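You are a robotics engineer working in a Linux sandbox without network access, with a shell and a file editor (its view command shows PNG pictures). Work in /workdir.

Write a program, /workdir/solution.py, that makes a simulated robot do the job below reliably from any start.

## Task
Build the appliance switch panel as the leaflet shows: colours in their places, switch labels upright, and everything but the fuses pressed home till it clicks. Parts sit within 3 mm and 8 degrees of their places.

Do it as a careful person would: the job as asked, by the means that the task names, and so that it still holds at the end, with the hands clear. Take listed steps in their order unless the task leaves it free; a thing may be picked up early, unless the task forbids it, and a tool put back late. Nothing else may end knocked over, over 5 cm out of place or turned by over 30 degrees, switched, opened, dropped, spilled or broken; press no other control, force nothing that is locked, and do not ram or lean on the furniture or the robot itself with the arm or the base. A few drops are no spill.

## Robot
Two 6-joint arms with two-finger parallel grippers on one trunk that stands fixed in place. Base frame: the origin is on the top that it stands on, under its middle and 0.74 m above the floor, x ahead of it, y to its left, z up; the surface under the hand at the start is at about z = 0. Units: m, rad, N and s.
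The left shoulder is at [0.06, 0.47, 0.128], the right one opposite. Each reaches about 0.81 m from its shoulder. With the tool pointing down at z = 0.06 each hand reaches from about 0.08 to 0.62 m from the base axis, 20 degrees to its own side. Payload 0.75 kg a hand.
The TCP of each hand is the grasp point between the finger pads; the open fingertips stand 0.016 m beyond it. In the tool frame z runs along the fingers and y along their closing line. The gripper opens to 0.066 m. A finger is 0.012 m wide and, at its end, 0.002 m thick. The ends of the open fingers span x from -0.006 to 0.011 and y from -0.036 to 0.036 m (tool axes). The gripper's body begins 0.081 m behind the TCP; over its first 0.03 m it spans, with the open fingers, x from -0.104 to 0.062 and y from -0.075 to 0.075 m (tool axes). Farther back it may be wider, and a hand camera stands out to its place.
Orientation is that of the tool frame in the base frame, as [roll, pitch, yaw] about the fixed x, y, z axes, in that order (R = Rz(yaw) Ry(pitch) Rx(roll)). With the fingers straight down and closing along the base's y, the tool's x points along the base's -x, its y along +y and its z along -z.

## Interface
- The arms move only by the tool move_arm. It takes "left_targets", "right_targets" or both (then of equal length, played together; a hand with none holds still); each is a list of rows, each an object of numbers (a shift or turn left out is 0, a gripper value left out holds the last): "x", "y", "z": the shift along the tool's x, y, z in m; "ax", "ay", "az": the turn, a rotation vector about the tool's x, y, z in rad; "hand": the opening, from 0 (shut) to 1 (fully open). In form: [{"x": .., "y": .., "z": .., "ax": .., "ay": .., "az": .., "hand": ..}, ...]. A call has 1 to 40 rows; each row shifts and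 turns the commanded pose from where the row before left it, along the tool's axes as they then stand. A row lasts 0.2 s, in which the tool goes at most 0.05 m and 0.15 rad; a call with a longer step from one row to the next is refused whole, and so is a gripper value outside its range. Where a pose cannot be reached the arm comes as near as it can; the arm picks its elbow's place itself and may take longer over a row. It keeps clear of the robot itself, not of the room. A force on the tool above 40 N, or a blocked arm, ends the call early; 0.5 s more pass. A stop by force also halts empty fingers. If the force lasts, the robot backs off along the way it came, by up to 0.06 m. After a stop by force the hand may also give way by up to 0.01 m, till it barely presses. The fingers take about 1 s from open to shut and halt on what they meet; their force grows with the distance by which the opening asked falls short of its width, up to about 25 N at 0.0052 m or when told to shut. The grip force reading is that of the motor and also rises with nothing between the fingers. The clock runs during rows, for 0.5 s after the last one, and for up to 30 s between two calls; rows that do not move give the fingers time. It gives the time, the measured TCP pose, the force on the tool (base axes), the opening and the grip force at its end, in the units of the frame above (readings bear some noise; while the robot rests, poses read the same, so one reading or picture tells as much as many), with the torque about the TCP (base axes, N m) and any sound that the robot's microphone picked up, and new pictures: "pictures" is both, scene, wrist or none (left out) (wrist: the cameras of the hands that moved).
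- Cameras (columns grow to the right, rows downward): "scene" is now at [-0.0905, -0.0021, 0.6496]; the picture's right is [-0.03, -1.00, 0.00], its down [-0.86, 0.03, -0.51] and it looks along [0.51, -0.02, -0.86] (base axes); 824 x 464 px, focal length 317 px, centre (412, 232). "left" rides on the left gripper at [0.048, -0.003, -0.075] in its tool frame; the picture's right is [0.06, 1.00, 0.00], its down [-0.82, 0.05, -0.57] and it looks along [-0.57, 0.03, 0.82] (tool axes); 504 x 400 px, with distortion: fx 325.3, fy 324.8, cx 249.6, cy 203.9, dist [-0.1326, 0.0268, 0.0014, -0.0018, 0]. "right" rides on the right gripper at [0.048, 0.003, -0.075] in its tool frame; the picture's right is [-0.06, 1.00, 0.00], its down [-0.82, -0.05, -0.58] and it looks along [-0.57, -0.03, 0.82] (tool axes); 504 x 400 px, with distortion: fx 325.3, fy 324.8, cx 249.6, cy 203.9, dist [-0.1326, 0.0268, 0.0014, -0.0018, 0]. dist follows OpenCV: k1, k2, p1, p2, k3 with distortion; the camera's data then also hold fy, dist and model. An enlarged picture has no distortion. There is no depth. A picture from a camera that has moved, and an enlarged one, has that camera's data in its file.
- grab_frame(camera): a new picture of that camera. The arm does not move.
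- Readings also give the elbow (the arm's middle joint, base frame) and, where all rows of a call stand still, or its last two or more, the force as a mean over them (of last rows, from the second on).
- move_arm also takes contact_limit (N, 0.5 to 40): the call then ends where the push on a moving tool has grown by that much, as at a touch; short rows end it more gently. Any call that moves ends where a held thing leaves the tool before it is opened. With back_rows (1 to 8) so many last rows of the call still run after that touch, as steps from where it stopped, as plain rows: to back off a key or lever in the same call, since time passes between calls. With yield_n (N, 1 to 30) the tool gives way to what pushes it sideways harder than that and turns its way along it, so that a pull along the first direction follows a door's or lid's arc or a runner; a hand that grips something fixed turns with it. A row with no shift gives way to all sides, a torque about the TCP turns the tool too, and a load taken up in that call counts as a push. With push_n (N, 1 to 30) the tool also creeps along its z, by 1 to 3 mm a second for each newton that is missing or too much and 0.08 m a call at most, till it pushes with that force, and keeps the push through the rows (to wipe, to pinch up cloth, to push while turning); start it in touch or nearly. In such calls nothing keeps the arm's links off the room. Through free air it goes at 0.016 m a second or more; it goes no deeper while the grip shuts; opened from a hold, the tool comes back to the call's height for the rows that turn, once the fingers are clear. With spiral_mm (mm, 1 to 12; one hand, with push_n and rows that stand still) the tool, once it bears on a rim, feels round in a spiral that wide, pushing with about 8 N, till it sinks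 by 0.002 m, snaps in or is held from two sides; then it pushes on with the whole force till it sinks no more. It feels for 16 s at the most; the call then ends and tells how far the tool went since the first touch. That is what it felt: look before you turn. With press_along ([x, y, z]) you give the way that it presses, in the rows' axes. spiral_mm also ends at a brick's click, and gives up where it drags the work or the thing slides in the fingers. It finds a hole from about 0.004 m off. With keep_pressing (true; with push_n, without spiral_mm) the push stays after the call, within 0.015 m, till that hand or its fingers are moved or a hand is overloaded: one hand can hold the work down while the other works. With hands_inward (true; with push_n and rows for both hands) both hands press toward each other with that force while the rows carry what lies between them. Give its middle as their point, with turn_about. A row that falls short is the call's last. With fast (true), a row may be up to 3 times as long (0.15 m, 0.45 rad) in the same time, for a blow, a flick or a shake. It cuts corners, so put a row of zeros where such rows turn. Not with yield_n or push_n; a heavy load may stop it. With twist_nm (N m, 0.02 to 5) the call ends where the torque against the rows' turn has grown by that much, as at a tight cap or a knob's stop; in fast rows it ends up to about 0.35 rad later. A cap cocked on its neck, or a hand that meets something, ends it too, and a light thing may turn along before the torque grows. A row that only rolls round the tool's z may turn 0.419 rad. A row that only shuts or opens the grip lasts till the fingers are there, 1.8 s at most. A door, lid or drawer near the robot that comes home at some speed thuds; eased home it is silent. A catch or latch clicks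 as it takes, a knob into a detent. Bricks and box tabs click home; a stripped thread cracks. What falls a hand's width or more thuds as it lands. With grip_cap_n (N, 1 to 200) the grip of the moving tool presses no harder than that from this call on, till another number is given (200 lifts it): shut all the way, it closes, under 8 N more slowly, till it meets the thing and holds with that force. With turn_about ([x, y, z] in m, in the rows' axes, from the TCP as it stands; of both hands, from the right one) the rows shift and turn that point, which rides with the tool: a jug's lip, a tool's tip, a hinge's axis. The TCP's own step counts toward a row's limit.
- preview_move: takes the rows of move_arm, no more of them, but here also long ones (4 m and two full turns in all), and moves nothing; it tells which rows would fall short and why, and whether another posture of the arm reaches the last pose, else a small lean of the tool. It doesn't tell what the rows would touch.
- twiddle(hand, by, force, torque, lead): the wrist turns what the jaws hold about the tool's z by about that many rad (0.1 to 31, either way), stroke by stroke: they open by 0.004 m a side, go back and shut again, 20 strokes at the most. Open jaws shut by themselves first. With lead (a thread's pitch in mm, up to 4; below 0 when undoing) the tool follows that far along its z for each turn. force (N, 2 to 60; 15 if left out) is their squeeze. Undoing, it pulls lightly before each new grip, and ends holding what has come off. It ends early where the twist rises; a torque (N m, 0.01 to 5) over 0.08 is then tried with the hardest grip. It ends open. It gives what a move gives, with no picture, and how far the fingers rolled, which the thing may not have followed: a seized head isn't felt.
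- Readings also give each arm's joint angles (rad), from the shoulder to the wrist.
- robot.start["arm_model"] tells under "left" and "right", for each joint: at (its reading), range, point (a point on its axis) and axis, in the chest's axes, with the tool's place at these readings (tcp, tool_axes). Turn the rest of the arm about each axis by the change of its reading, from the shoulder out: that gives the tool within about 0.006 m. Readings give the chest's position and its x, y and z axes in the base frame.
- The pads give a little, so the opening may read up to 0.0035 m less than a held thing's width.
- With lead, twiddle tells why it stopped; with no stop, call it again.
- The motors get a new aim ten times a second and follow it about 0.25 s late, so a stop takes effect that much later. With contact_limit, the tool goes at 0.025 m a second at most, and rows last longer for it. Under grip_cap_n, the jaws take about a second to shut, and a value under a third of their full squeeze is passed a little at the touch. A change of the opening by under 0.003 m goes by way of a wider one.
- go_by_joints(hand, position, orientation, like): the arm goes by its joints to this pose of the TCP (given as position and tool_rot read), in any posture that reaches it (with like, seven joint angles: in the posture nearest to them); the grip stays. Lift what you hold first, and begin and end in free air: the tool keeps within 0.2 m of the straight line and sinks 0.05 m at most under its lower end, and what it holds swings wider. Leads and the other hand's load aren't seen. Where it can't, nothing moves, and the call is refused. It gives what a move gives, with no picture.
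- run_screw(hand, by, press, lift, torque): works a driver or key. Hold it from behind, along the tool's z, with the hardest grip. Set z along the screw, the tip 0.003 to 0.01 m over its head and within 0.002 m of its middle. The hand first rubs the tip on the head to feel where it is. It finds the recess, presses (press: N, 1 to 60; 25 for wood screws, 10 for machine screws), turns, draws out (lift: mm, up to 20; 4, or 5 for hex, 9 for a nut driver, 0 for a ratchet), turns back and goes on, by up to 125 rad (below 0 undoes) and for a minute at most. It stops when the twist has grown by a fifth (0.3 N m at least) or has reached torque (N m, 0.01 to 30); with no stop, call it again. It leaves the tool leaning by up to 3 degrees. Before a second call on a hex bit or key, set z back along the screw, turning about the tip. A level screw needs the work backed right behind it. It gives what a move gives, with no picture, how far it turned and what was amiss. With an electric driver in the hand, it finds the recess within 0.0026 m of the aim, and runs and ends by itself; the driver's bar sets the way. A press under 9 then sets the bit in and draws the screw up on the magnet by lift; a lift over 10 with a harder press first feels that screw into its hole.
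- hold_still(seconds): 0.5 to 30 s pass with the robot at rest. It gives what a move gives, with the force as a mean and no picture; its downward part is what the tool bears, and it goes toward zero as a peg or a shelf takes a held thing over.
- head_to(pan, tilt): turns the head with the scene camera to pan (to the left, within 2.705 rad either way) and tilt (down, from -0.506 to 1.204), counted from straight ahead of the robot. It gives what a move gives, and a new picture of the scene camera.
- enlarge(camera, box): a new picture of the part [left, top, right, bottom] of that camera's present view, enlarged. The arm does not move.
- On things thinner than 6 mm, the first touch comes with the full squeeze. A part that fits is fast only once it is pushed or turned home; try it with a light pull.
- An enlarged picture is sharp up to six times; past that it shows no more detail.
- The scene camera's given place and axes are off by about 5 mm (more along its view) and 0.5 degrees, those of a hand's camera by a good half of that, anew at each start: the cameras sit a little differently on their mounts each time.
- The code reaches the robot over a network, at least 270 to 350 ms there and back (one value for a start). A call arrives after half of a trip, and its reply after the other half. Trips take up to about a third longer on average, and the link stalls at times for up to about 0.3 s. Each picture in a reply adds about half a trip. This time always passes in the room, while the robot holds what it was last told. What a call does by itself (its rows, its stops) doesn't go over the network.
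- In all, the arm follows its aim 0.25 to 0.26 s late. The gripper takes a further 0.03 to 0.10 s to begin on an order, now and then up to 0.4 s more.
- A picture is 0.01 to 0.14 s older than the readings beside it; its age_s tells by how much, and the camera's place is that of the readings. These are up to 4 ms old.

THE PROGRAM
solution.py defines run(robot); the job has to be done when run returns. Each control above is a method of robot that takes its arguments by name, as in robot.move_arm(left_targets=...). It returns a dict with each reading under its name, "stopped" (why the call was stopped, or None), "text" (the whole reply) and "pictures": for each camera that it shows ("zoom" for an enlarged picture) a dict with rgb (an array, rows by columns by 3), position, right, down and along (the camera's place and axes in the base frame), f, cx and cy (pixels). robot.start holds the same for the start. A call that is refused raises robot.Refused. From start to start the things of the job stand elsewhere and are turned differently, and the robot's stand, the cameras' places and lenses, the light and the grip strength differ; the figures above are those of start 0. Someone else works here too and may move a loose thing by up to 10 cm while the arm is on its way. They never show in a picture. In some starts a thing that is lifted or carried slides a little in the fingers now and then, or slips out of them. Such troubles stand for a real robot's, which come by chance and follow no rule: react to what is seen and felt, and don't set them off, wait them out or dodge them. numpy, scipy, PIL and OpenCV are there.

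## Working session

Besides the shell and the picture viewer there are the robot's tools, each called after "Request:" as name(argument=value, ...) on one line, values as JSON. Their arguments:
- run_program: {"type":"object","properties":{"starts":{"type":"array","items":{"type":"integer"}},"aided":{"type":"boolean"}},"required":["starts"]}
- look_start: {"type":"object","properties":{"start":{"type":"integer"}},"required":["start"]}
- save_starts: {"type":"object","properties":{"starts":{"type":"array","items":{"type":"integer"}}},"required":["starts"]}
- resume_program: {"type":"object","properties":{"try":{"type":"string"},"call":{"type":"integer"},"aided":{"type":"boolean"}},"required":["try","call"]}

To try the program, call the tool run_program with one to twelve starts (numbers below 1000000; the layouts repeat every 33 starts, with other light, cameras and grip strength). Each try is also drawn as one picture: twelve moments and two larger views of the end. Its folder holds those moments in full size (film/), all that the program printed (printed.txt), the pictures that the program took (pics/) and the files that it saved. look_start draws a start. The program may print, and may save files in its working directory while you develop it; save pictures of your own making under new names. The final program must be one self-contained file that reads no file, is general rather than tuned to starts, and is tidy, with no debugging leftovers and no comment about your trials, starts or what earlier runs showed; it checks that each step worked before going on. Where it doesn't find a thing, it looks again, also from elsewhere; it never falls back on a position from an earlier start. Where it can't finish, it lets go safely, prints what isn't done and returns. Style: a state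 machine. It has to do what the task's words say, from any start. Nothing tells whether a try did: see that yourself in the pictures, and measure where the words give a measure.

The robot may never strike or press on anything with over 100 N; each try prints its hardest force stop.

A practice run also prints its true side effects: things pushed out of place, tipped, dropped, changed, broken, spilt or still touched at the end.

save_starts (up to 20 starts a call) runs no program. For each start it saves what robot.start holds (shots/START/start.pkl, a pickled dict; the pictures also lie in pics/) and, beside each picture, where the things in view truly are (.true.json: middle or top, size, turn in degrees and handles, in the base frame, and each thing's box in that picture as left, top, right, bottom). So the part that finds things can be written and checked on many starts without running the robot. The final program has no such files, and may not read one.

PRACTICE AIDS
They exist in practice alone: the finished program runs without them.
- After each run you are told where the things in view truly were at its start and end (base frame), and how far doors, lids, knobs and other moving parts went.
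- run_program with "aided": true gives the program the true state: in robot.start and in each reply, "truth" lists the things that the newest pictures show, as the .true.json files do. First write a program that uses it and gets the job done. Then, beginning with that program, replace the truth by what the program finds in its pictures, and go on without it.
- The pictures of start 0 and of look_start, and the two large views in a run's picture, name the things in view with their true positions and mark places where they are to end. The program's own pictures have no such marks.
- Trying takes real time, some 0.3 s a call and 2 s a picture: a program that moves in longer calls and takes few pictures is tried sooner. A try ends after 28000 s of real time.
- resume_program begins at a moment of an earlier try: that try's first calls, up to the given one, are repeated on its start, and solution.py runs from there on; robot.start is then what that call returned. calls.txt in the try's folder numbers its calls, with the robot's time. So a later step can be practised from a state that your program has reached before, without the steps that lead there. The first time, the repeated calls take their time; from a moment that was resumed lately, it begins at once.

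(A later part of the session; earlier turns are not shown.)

```bash
cd /workdir; ls; wc -l src/*.py; ls dev
```

```text
dev
pics
runs
shots
solution.py
src
src_028
src_031
src_034
start0
    80 src/a_geom.py
    45 src/b_kin.py
   399 src/c_vision.py
   158 src/d_parts.py
   100 src/e_kinds.py
   173 src/f_finder.py
   343 src/g_robot.py
   261 src/h_station.py
   192 src/i_plan.py
   586 src/j_job.py
  2337 total
a1.py
a2.py
a3.py
a4.pkl
a4.py
a5.py
a6.py
a7.py
a8.py
a9.py
aj.py
build.py
c1.py
c2.py
c3.py
c4.py
c5.py
cp.py
cp2.py
cp3.py
cp4.py
cp5.py
cp6.py
cp7.py
d_parts_dims.py.txt
dims0.py
dims1.py
ed.py
f1.pkl
f1.py
f2.py
f3.py
fing.py
fr.py
fu.py
fu2.py
hm.py
hooks.py
j1.py
j2.py
j3.py
jt.py
lab.py
lg.sh
lib0.py
m.png
m0.png
m1.png
m2.png
m3.png
m4.png
mock.py
mont.py
none.py
pops.py
pos.png
pth.py
pv.py
pz.py
pz2.py
red.py
sf.py
sm.py
src_before_014
src_before_017
st.py
t1.py
t2.py
t3.py
tm.py
tr.py
vt.py
x1.py
x10.py
x11.py
x12.py
x13.py
x14.py
x15.py
x16.py
x17.py
x18.py
x19.py
x2.py
x3.py
x4.py
x5.py
x6.py
x7.py
x8.py
x9.py
xlib.py
```

```bash
cd /workdir; cat src/j_job.py
```

```text
# ---------------------------------------------------------------- the job

MOST_TRIES = 12
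MOST_ENTRIES = 4
MOST_PRESSES = 3
MOST_MENDS = 14
MOST_TROUBLES = 6
PROUD = 1.3 * MM


def slot_miss(kind, slot, frame):
    """How far a part's worst corner lies beside its place in the slot, and how far above it its ends lie."""
    local = inverse(slot) @ frame
    ends = np.outer((-0.45, 0.45), (EY if kind.long else EX) * kind.size) * bool(kind.period)
    off = carry(local, ends) - ends
    return np.linalg.norm(off[:, :2], axis=1).max(), off[:, 2].max()


def untried(centre, rims):
    """The place nearest to the centre that is clear of those where a part has met a rim."""
    grid = centre + np.array(list(product(np.arange(-2, 2.1, 0.2), repeat=2))) * MM
    near = np.linalg.norm(grid[:, None] - np.array(rims), axis=2) < 0.55 * MM
    return grid[np.argmin(np.linalg.norm(grid - centre, axis=1) + near.sum(1) * MM)]


def gripped(tool, frame, grip):
    """A part's frame in the tool's once the fingers have shut on it and squared it up between them."""
    held, planned = inverse(tool) @ frame, inverse(grip.tool)
    miss = gap(planned, held)
    return nudged(planned, miss * (1, 0, 1, 0, 1, 0))


def grip_play(tool, shift, swing):
    """The belief in a held part that may have slid by so many mm between the pads and swung by so many degrees."""
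    return belief(np.array([shift, 1, shift]) * MM, np.array([1, swing, 1.5]) * DEG, tool[:3, :3])


class Job:
    """The state machine: each state is a method that returns the next state."""

    def __init__(self, robot):
        self.station = Station(robot)
        self.link, self.planner = self.station.link, Planner(self.station)
        self.stages, self.built, self.tries = leaflet_stages(), [], Counter()
        self.searched = 0
        self.move = self.held = self.likeness = self.panel = self.slot = None
        self.entries = self.presses = self.snaps = self.pops = self.doubts = self.troubles = 0
        self.mends, self.jarred, self.origin, self.sure = Counter(), set(), (0, 0), False

    def run(self):
        state = self.calibrate
        while state:
            try:
                state = state()
            except Exception as error:
                print("Trouble in the state %s: %r" % (state.__name__, error))
                self.troubles += 1
                state = self.recover if self.troubles < MOST_TROUBLES else self.finish if state != self.finish else None

    def pending(self):
        return [step for stage in self.stages for step in stage if step not in self.built]

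    def wanted(self):
        return Counter((step.kind, step.colour) for step in self.pending())

    def missing(self):
        return self.wanted() - Counter((part.kind, part.colour) for part in self.station.parts)

    def home(self):
        return self.panel @ self.slot

    def snapped(self):
        """Whether a catch has taken since the part in hand came to its slot."""
        return self.link.heard["snap"] > self.snaps

    def due(self):
        """How many catches should hold in what is built so far."""
        return sum(step.kind is not FUSE for step in self.built) - self.doubts

    def clicked(self):
        """Whether the catch of the part in hand holds, and all the others too."""
        return self.link.catches() > self.due()

    # finding out what to do

    def calibrate(self):
        station = self.station
        for arm in station.arms:
            station.park(arm)
        if not any(station.find_housing(tilt) for tilt in (1.05, 0.95, 1.15)):
            print("The housing is nowhere to be seen.")
            return self.finish
        station.find_fixtures()
        for arm in station.arms:
            if not (station.calibrate(arm) or station.calibrate(arm)):
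                print("The %s hand's camera shows too little to work by." % arm.side)
                return self.finish
        station.find_fixtures()
        return self.survey

    def survey(self):
        if not self.pending():
            return self.finish
        self.station.survey(self.wanted())
        return self.search if self.missing() and not self.searched else self.plan

    def search(self):
        """Looks with the hands' cameras where the scene camera can't see, and failing that everywhere."""
        station = self.station
        x, y, _ = station.housing()[:3, 3]
        spots = [(x + 0.11, y + 0.05), (x + 0.11, y - 0.05)]
        if self.searched:
            spots += list(product(np.arange(0.08, 0.7, 0.14), np.arange(-0.6, 0.55, 0.16)))
        self.searched += 1
        for spot in np.column_stack([spots, np.zeros(len(spots))]):
            way = self.planner.lookout(spot) if self.missing() else None
            if way:
                view = station.travel(*way, hand=OPEN, still=1, picture=True)
                station.hand_survey(way[0], view, spot, self.wanted())
        return self.plan

    def candidates(self, step):
        return [part for part in self.station.parts if part.kind is step.kind and part.colour in (step.colour, None)]

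    def plan(self):
        """Picks the next move; with none to be had, it first doubts what was found and then what was passed over."""
        station = self.station
        stage = next(steps for steps in ([step for step in stage if step not in self.built] for stage in self.stages) if steps)
        for step in sorted((step for step in stage if self.tries[step] < MOST_TRIES), key=lambda step: self.tries[step]):
            moves = [move for move in (self.planner.plan(part, step) for part in self.candidates(step)) if move]
            if moves:
                self.tries[step] += 1
                self.move = min(moves, key=lambda move: move.cost + 5 * (move.part.colour is None))
                return self.approach
        if self.searched < 2:
            for part in {part for step in stage for part in self.candidates(step)}:
                station.forget(part)
        else:
            station.ghosts = []
        return self.search if self.searched < 3 else self.finish

    # taking a part

    def approach(self):
        """Hovers over the part, twice, and sees where it really stands."""
        station, move = self.station, self.move
        arm, part = move.arm, move.part
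        top = carry(move.frame, part.kind.corners)[:, 2].max()
        over = top - carry(move.frame @ move.grip.tool, TIP)[2]
        if not arm.can_follow(station.route(arm, move.frame @ move.grip.tool)):
            self.planner.refuse(arm, move.frame @ move.grip.tool)
            return self.plan
        for first, rise, reach in ((True, over + 30 * MM, 18 * MM), (False, over + 7 * MM, 4 * MM)):
            tool = move.frame @ move.grip.tool
            goal = raised(arm, shifted(tool, -tool[:3, 2] * (1, 1, 0) * 0.03 * first), tool[2, 3] + rise)
            options = dict(hand=move.opening, still=1, picture=True)
            view = station.travel(arm, goal, **options) if first else arm.go(goal, 0.015, **options)
            seen = self.recognise(view, reach)
            if seen.score < GOOD - 0.25 or arm.short:
                self.planner.refuse(arm, tool, 2.0)
                if first:
                    station.forget(part)
                return self.withdraw
            moved, move.frame = gap(move.frame, seen.frame), seen.frame
            other = seen.colour not in (part.colour, None) or seen.kind is not part.kind
            if norm(moved[:3]) > 8 * MM or norm(moved[3:]) > 20 * DEG and part.kind.period or other:
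                part.kind, part.frame, part.colour = seen.kind, seen.frame, seen.colour or part.colour
                return self.plan
        return self.grasp

    def recognise(self, view, reach):
        """What the hand sees in the place of its part; that may be one of a like kind, or lie the other way round."""
        move, part = self.move, self.move.part
        others = [(other.kind.shape, other.frame) for other in self.station.parts if other is not part]
        finder = self.station.finder(view, [move.arm.jaws(), *others])
        ways = product(part.kind.alike(), (0, math.pi) if part.kind.period > math.pi else (0,))
        fits = [(finder.fit(kind, part.colour, [move.frame @ flat_pose(0, 0, 0, yaw)], reach, 3 * MM, 0.7 * DEG),
                 0.03 * (kind is part.kind and not yaw)) for kind, yaw in ways]
        return max(fits, key=lambda fit: fit[0].score + fit[1])[0]

    def grasp(self):
        move = self.move
        arm, tool = move.arm, move.frame @ move.grip.tool
        arm.go(shifted(tool, EZ * 0.5 * MM), 0.008, free=False)
        for count in range(5):
            miss = carry(tool, TIP) - arm.tip()
            worst = max(norm(miss[:2]), abs(miss[2]))
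            if worst < (1.4 + 0.4 * count) * MM or worst > 7 * MM or arm.short or count == 4:
                break
            arm.creep(arm.tip(), miss * (1, 1, abs(miss[2]) > 1.4 * MM), free=False)
        if worst > 3.2 * MM or arm.short:
            self.planner.refuse(arm, tool, 3.0)
            return self.withdraw
        arm.settle()
        held = gripped(arm.tool(), move.frame, move.grip)
        view = arm.send([], hand=0, still=1, picture=True)
        if not -3.5 * MM < arm.opening() - move.grip.width < 2 * MM:
            self.planner.refuse(arm, tool, 1.0)
            return self.withdraw
        self.learn_held(view, held)
        arm.go(raised(arm, arm.tool(), tool[2, 3] + 25 * MM), 0.01)
        self.entries = 0
        return self.withdraw if arm.opening() < 4 * MM else self.bring if move.step else self.set_down

    def learn_held(self, view, held):
        """Sees how the part sits in the shut fingers, and keeps its likeness to tell later whether it has slid."""
        arm, shape = self.move.arm, self.move.part.kind.shape
        tool, blockers = arm.tool(), [(*arm.jaws(), 0.8 * MM)]
        fit = refine([view], shape, tool @ held, belief(0.8 * MM, np.array([0.7, 1, 1]) * DEG, tool[:3, :3]), None, blockers)
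        wide = search([view], shape, tool @ held, grip_play(tool, 2, 3), 10, blockers)
        fit = wide if wide.share > fit.share + 0.1 else fit
        self.held = inverse(tool) @ fit.frame if fit.share > 0.5 else held
        self.likeness = likeness(view, shape, tool @ self.held, blockers)

    def see_held(self, view):
        """Tells whether the part is still in the fingers; its pose there changes only where the view clearly asks for it."""
        arm = self.move.arm
        if arm.opening() < 4 * MM:
            return False
        tool = arm.tool()
        guess = tool @ self.held
        blockers = [(*arm.jaws(), 0.8 * MM), (self.station.panel, self.station.housing(), -0.5 * MM)]
        best = refine([view], self.likeness, guess, belief(0.2 * MM, 0.2 * DEG), None, blockers, (2, 1.5))
        pivots = [tool @ pose(TIP * 0.8, turn(EY * angle * DEG)) @ pose(-TIP * 0.8) @ self.held for angle in range(-30, 31, 5)]
        for enough, play, swing, reach, starts, depths in ((0.88, 2, 3, 10, None, (0,)),
                                                           (0.7, 8, 20, 40, pivots, (-4 * MM, 0, 4 * MM, 8 * MM))):
            if best.share < enough:
                fit = search([view], self.likeness, guess, grip_play(tool, play, swing), reach, blockers,
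                             depths=depths, starts=starts, keep=len(depths))
                if fit.share > max(best.share + 0.07, 0.5):
                    best, self.held = fit, inverse(tool) @ fit.frame
        self.sure = best.share > 0.5
        return True

    def withdraw(self):
        """Opens the hand where it is and takes it straight up."""
        arm = self.move.arm
        if arm.opening() < self.move.grip.width + 5 * MM:
            arm.send([], hand=min(self.move.grip.width + 8 * MM, OPEN), still=1)
        arm.go(raised(arm, arm.tool(), arm.tool()[2, 3] + 40 * MM), 0.012, free=False)
        self.searched = 0
        return self.audit

    def put_aside(self):
        """Gives up this grip: finds a spot on the bench from which to take the part anew."""
        move = self.move
        self.planner.refuse(move.arm, move.goal @ move.grip.tool, 2.0)
        move.goal, move.step = self.planner.aside(move, self.held), None
        if move.goal is None:
            move.goal = move.frame
        return self.set_down

    def set_down(self):
        """Stands the part on the bench, for another grip or the other hand."""
        station, move = self.station, self.move
        arm, kind = move.arm, move.part.kind
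        for count, rise in enumerate((25 * MM, 10 * MM)):
            tool = shifted(move.goal, EZ * rise) @ inverse(self.held)
            if not self.can_take(tool):
                tool = pose(shifted(move.goal, EZ * rise)[:3, 3] - (move.goal @ move.grip.tool)[:3, :3] @ self.held[:3, 3],
                            (move.goal @ move.grip.tool)[:3, :3])
            options = dict(still=1, picture=True)
            view = arm.go(tool, 0.008, **options) if count else station.travel(arm, tool, 0.03, kind.berth, **options)
            if not self.see_held(view):
                return self.withdraw
        for _ in range(10):
            points = carry(arm.tool() @ self.held, kind.corners)
            height = points[:, 2].mean() - carry(move.goal, kind.corners)[:, 2].mean()
            before = arm.tip()[2]
            arm.creep(arm.tip(), -EZ * np.clip(height + 1.5 * MM, 2 * MM, 5 * MM), free=False, still=2)
            sunk = before - arm.tip()[2]
            if arm.short or arm.support() > 9 or height - sunk < -1 * MM or height < 2 * MM and sunk < 0.7 * MM:
                break
        move.part.frame = shifted(move.goal, ((arm.tool() @ self.held)[:3, 3] - move.goal[:3, 3]) * (1, 1, 0))
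        return self.withdraw

    def can_take(self, tool):
        """Whether the arm can hold the part at this tool frame without touching anything."""
        arm = self.move.arm
        fingers, body = hand_room(tool, arm.opening(), self.station.obstacles(self.move.part))
        return joints_for(arm, tool) is not None and fingers[0] > 0 and body[0] > 4 * MM

    # putting it in

    def see_slot(self, view, frame):
        """Sees the panel past the part, which is at this frame."""
        panel = self.station.see_panel(self.move.arm, view, [(self.move.part.kind.shape, frame)])
        self.panel = self.station.housing() if panel is None else panel

    def measure(self, view):
        """Sees the held part and the panel; tells whether the part is still in the fingers."""
        if not self.see_held(view):
            return False
        self.see_slot(view, self.move.arm.tool() @ self.held)
        return True

    def over_slot(self, rise):
        """The tool frame that holds the part this far above home."""
        return shifted(self.home(), EZ * rise) @ inverse(self.held)

    def offset(self):
        """The step from home to where the readings put the held part."""
        return gap(self.home(), self.move.arm.tool() @ self.held)

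    def bring(self):
        station, move = self.station, self.move
        self.panel = station.housing()
        self.slot = inverse(self.panel) @ shifted(move.goal, -EZ * OVER_HOME)
        kind = move.part.kind
        for _ in range(2):
            if not self.can_take(self.over_slot(kind.loose)):
                break
            view = station.travel(move.arm, self.over_slot(kind.entry + 22 * MM), 0.03, kind.berth, still=1, picture=True)
            if not self.measure(view):
                return self.withdraw
            if self.sure and norm(self.offset()[:2]) < 25 * MM:
                return self.align
        return self.put_aside

    def align(self):
        """Holds the part square over its slot, till a look shows that it has stayed put in the fingers."""
        arm, kind = self.move.arm, self.move.part.kind
        arm.rebase()
        for rise in (10, 8, 7):
            if not self.sure or not self.can_take(self.over_slot(kind.loose)):
                break
            if not self.measure(arm.go(self.over_slot(kind.entry + rise * MM), 0.006, still=1, picture=True)):
                return self.withdraw
            off = self.offset()
            if norm(off[:2]) < 4 * MM and norm(off[3:5]) < 1.3 * DEG and self.sure and not arm.short:
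                self.snaps = self.link.heard["snap"]
                return self.insert
        return self.put_aside

    def insert(self):
        """Lowers the part in short steps with a light push.

        Where it hangs on a rim it is rubbed round; a tender part is lifted off instead, and tried a little to the side."""
        arm, kind = self.move.arm, self.move.part.kind
        stalls, rims, centre, target = 0, [], np.zeros(2), np.zeros(2)
        for _ in range(70):
            off, point = self.offset(), (arm.tool() @ self.held)[:3, 3]
            inside = off[2] < kind.mouth - 3 * MM
            stuck = stalls > (1 if inside else 5) or len(rims) > 11 or inside and norm(off[:2]) > 5 * MM
            if off[2] < kind.loose or stuck or arm.short or self.clicked():
                break
            if rims and off[2] < rims[-1][2] - 2 * MM:
                rims, centre = [], target
            if kind.tender and not inside and (arm.support() > 4.5 or stalls > 2):
                stalls, rims = 0, rims + [off[:3]]
                target = untried(centre, [rim[:2] for rim in rims])
                arm.creep(point, np.r_[target - off[:2], 2 * MM], free=False, still=1)
                continue
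            stride = 2.0 if kind.tender and off[2] < kind.entry + 5 * MM else 4.0
            drop = max(stride * MM, (0.6 * stride + 0.5 * stalls) * arm.give(point))
            drop = min(drop, off[2] - kind.loose + (0.6 * stride + 0.7 * stalls) * MM)
            back = (np.r_[target, np.zeros(4)] - off) * (not inside)
            rub = (0.5 + 0.5 * stalls) * MM if stalls and not kind.tender else 0.0
            arm.creep(point, np.r_[back[:2], -drop], back[5] * (kind.period > 0), rub,
                      free=off[2] - drop > kind.entry + 3 * MM, still=1)
            stalls = stalls + 1 if off[2] - self.offset()[2] < 0.3 * stride * MM else 0
        if not self.measure(arm.send([], still=1, picture=True)):
            return self.inspect
        frame = arm.tool() @ self.held
        beside, above = slot_miss(kind, self.home(), frame)
        if beside < 3 * MM and above < kind.mouth - 1.5 * MM and lean(frame) < 10 * DEG or self.clicked():
            return self.release
        self.entries += 1
        arm.creep(arm.tip(), EZ * (kind.entry + 14 * MM - self.offset()[2]), free=False)
        return self.align if self.entries < MOST_ENTRIES else self.put_aside

    def covered(self, step):
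        return any(other.kind in COVERS and other.x == step.x for other in self.built)

    def ledge(self):
        """Where the part in its slot is pressed, and with what opening; a yoke with parts in it, at its end."""
        arm, step = self.move.arm, self.move.step
        height, opening = np.array(step.kind.ledges[-1 if self.covered(step) else 0]) * MM
        end = math.copysign(66 * MM, arm.shoulder[1]) * (step.kind in YOKES and step in self.built)
        return carry(self.home(), EZ * height) + end * self.panel[:3, 1], opening

    def release(self):
        """Lets go of the part in its fit, and brings the fingertips over its ledge."""
        arm, kind = self.move.arm, self.move.part.kind
        (spot, opening), self.presses = self.ledge(), 0
        if opening > self.move.grip.width:
            arm.send([], hand=opening, still=1)
            return self.press
        arm.send([], hand=self.move.grip.width + 6 * MM, still=1)
        if kind in (FUSE, CAP):
            return self.inspect
        tool = arm.tool()
        ledge = press_frame(spot, tool[:3, :3])
        arm.go(shifted(tool, EZ * (ledge[2, 3] + 13 * MM - tool[2, 3])), 0.006, free=False)
        arm.go(shifted(ledge, EZ * 11 * MM), 0.01, hand=opening, still=4)
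        return self.press

    def hover(self):
        """Brings the fingertips from above to just over the ledge; a cap tips easily, so it is met as upright as may be."""
        move, kind = self.move, self.move.step.kind
        way = self.planner.upright(*self.ledge()) if kind is CAP else None
        if way:
            move.arm, rot = way
            lookout = press_frame(self.ledge()[0] + EZ * 23 * MM, rot)
            self.see_slot(self.station.travel(move.arm, lookout, hand=OPEN, still=1, picture=True), self.home())
        arm, (spot, opening) = move.arm, self.ledge()
        ledge, top = press_frame(spot, arm.tool()[:3, :3]), carry(self.home(), EZ * kind.size[2])[2]
        straddles = kind in (SWITCH, BARREL)
        arm.go(shifted(ledge, EZ * (top + 12 * MM - spot[2])), 0.008, hand=opening + 6 * MM * straddles, still=4)
        if straddles:
            arm.go(shifted(ledge, EZ * min(7 * MM, top - spot[2] - 1 * MM)), 0.006, free=False)
            arm.send([], hand=opening, still=1)
        return self.press

    def touch_down(self, spot, done):
        """Lowers the fingertips till they rest on the spot; a part that hangs higher is rubbed into its fit."""
        arm, rubs = self.move.arm, 0
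        for _ in range(24):
            height, force = arm.tip()[2] - spot[2], arm.support()
            touching = force > (4.5 if height > 0.6 * MM else 2.5)
            if done() or touching and (height < 3 * MM or rubs == 4):
                break
            if touching:
                rubs += 1
                arm.creep(arm.tip(), -EZ * 1 * MM, 0.0, (0.5 + 0.5 * rubs) * MM, free=False, still=2)
            else:
                arm.send([arm.wound(-EZ * (2 if height > 2 * MM else 1))], still=2)

    def push_home(self, spot, catches, most, rate):
        """Bears down on the spot, ever harder, till so many catches hold, the part drops home or the push is most newtons.

        A few newtons sideways free a catch, so the fingertips are kept from drifting. Returns the last push."""
        arm, link = self.move.arm, self.link
        push, sideways = 3.0, np.zeros(3)

        def done():
            return link.catches() >= catches or link.heard["pop"] > self.pops or arm.short or arm.tip()[2] < spot[2] - 4 * MM

        self.touch_down(spot, done)
        joints, touch = arm.joints(), arm.tip()
        while push < most and not done():
            tip, held = arm.tip(), link.catches()
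            push, sideways = push + rate, np.clip(sideways + np.clip((touch - tip) * (1, 1, 0) / MM, -1, 1), -2, 2)
            arm.send([arm.bearing(joints, sideways - push * EZ)], still=2)
            if link.catches() > held and tip[2] - arm.tip()[2] > 0.5 * MM:
                break
            if touch[2] - arm.tip()[2] > 1.5 * MM:
                joints, touch = arm.joints(), arm.tip()
        return push

    def press(self):
        """Presses the part home. Through a loose part, the push also closes the catches under it."""
        arm, step = self.move.arm, self.move.step
        spot, fresh = self.ledge()[0] + EZ * PROUD, step not in self.built
        most, rate, rest = (16, 0.8, 18) if step.kind is CAP else (9, 1.5, 0)
        arm.go(press_frame(spot + EZ * 3 * MM, arm.tool()[:3, :3]), 0.004, free=False, still=1)
        arm.relax(rest)
        self.pops = self.link.heard["pop"]
        push = self.push_home(spot, self.due() + fresh, 4 if step.kind is FUSE else most + 2 * self.presses, rate)
        if step.kind is CAP:
            self.link.call("hold_still", seconds=4)
            arm.spring_off()
        else:
            arm.send([arm.bearing(arm.joints(), -force * EZ) for force in np.arange(push, -3, -0.6 * rate)], still=2)
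            arm.go(shifted(arm.tool(), EZ * 6 * MM), 0.003, free=False)
        if step.kind in (SWITCH, BARREL):
            arm.send([], hand=arm.opening() + 4 * MM)
        self.presses += 1
        if fresh:
            return self.inspect
        self.clear_off()
        return self.audit

    def clear_off(self):
        """Takes the hand up from the part in its slot and opens it; gives the view from there."""
        arm = self.move.arm
        top = carry(self.home(), EZ * self.move.step.kind.size[2])[2]
        arm.go(raised(arm, arm.tool(), arm.tool()[2, 3] + max(top + 14 * MM - arm.tip()[2], 10 * MM)), 0.008, free=False)
        arm.rebase()
        return arm.send([], hand=OPEN, picture=True)

    def inspect(self):
        """Looks whether the part is home."""
        station, arm, step = self.station, self.move.arm, self.move.step
        kind, view = step.kind, self.clear_off()
        self.see_slot(view, self.home())
        home = self.home()
        blockers = [(*arm.jaws(), 0.8 * MM), (station.panel, self.panel, -0.5 * MM)]
        fit = search([view], kind.shape, home, belief((1 * MM, 1 * MM, 4 * MM), 2 * DEG), 10, blockers)
        beside, above = slot_miss(kind, home, fit.frame)
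        there = fit.share > 0.5 and beside < 2.5 * MM and above < 2.5 * MM
        spent, took = self.presses >= MOST_PRESSES, self.clicked() or self.presses > 0 and self.snapped()
        if there and (kind is FUSE or took or spent) or took and spent:
            self.built.append(step)
            station.parts.remove(self.move.part)
            station.panel, self.searched = panel_shape(self.built), min(self.searched, 1)
            return self.audit
        return self.hover if not spent and (fit.share > 0.5 or took or kind is CAP and not self.presses) else self.withdraw

    # making good what has come loose

    def remedies(self):
        """The ways to close a catch that has let go, the likelier the cheaper: cost, part, and whether to loosen it first.

        A catch takes only under a push on its own part, so a hidden one is reached through the loosened part over it."""
        x, y = self.origin
        capped = [step.place for step in self.built if step.kind is CAP]
        for step in self.built:
            other_row, at_end = 4 * (step.x != x), abs(step.y) > 30
            near = 0 if step.place in self.jarred else 2 + other_row + abs(step.y - y) / 45
            if step.kind is CAP:
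                yield min(near, 1.2 + other_row + 3 * at_end + 2 * (len(capped) < 4)), step, True
            elif step.kind in (SWITCH, BARREL) and step.place not in capped:
                yield near, step, False
                if self.covered(step):
                    yield 0.8 + other_row + 2 * at_end, step, True
            elif step.kind.long and (step.kind in COVERS or not self.covered(step)):
                yield min(near, 0.5 if step.kind in YOKES else 1.5) + other_row, step, False

    def audit(self):
        """Every pop must have been made good by a snap; else the parts that may be loose are gone over."""
        step = self.move.step
        if step:
            self.origin = self.origin if self.mends else step.place
            self.jarred = self.jarred | {step.place} if self.link.heard["pop"] > self.pops else self.jarred - {step.place}
        self.pops = self.link.heard["pop"]
        while self.link.catches() < self.due() and sum(self.mends.values()) < MOST_MENDS:
            _, step, loosen = min(self.remedies(), key=lambda way: way[0] + 1.1 * self.mends[way[1:]])
            self.mends[step, loosen] += 1
            move = self.planner.revisit(step, self.built)
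            if move:
                self.move, self.panel, self.presses = move, self.station.housing(), 0
                self.slot = inverse(self.panel) @ shifted(move.goal, -EZ * OVER_HOME)
                tool = move.goal @ move.grip.tool
                view = self.station.travel(move.arm, shifted(tool, EZ * (self.panel[2, 3] + 68 * MM - tool[2, 3])), 0.03,
                                           hand=move.opening, still=1, picture=True)
                self.see_slot(view, self.home())
                return self.loosen if loosen else self.hover
        self.doubts += self.due() - self.link.catches()
        self.mends, self.jarred = Counter(), set()
        return self.survey

    def loosen(self):
        """Grips a part of the panel and nudges it to and fro till its catch lets go, and that of a barrel under a cap."""
        arm, move, link = self.move.arm, self.move, self.link
        catches, force = (link.catches() - 2, 1.5) if move.step.kind is CAP else (link.catches() - 1, 3.0)
        tool = shifted(self.home(), EZ * 2.5 * MM) @ move.grip.tool
        arm.go(shifted(tool, EZ * 14 * MM), 0.008, still=1)
        arm.go(tool, 0.005, free=False)
        arm.settle()
        arm.send([], hand=0, still=2)
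        across, rest = unit(tool[:3, 1] * (1, 1, 0)), arm.aim
        for way in (across, -across):
            for _ in range(6):
                if link.catches() > catches and not arm.short:
                    arm.send([arm.wound(way * force)], still=1)
            arm.send([rest], still=1)
        if move.step.kind is CAP:
            arm.creep(arm.tip(), EZ * 4.5 * MM, free=False, still=2)
        arm.send([], hand=move.opening, still=1)
        self.clear_off()
        return self.hover

    # ending

    def recover(self):
        """After a refused call: stands what is held on the bench, takes the hand up and starts afresh."""
        if self.move is None:
            return self.calibrate
        arm = self.move.arm
        holding = arm.read("grip_force") > 5 and abs(arm.opening() - self.move.grip.width) < 4 * MM
        return self.put_aside if holding and self.move.step and self.move.step not in self.built else self.withdraw

    def finish(self):
        for arm in self.station.arms:
            self.station.park(arm)
        for step in self.pending():
            print("Not done: the %s." % step)
        if self.doubts > 0:
            print("Not done: %d of the catches didn't click home." % self.doubts)
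        elif not self.pending():
            print("The panel is built.")


def run(robot):
    Job(robot).run()
```

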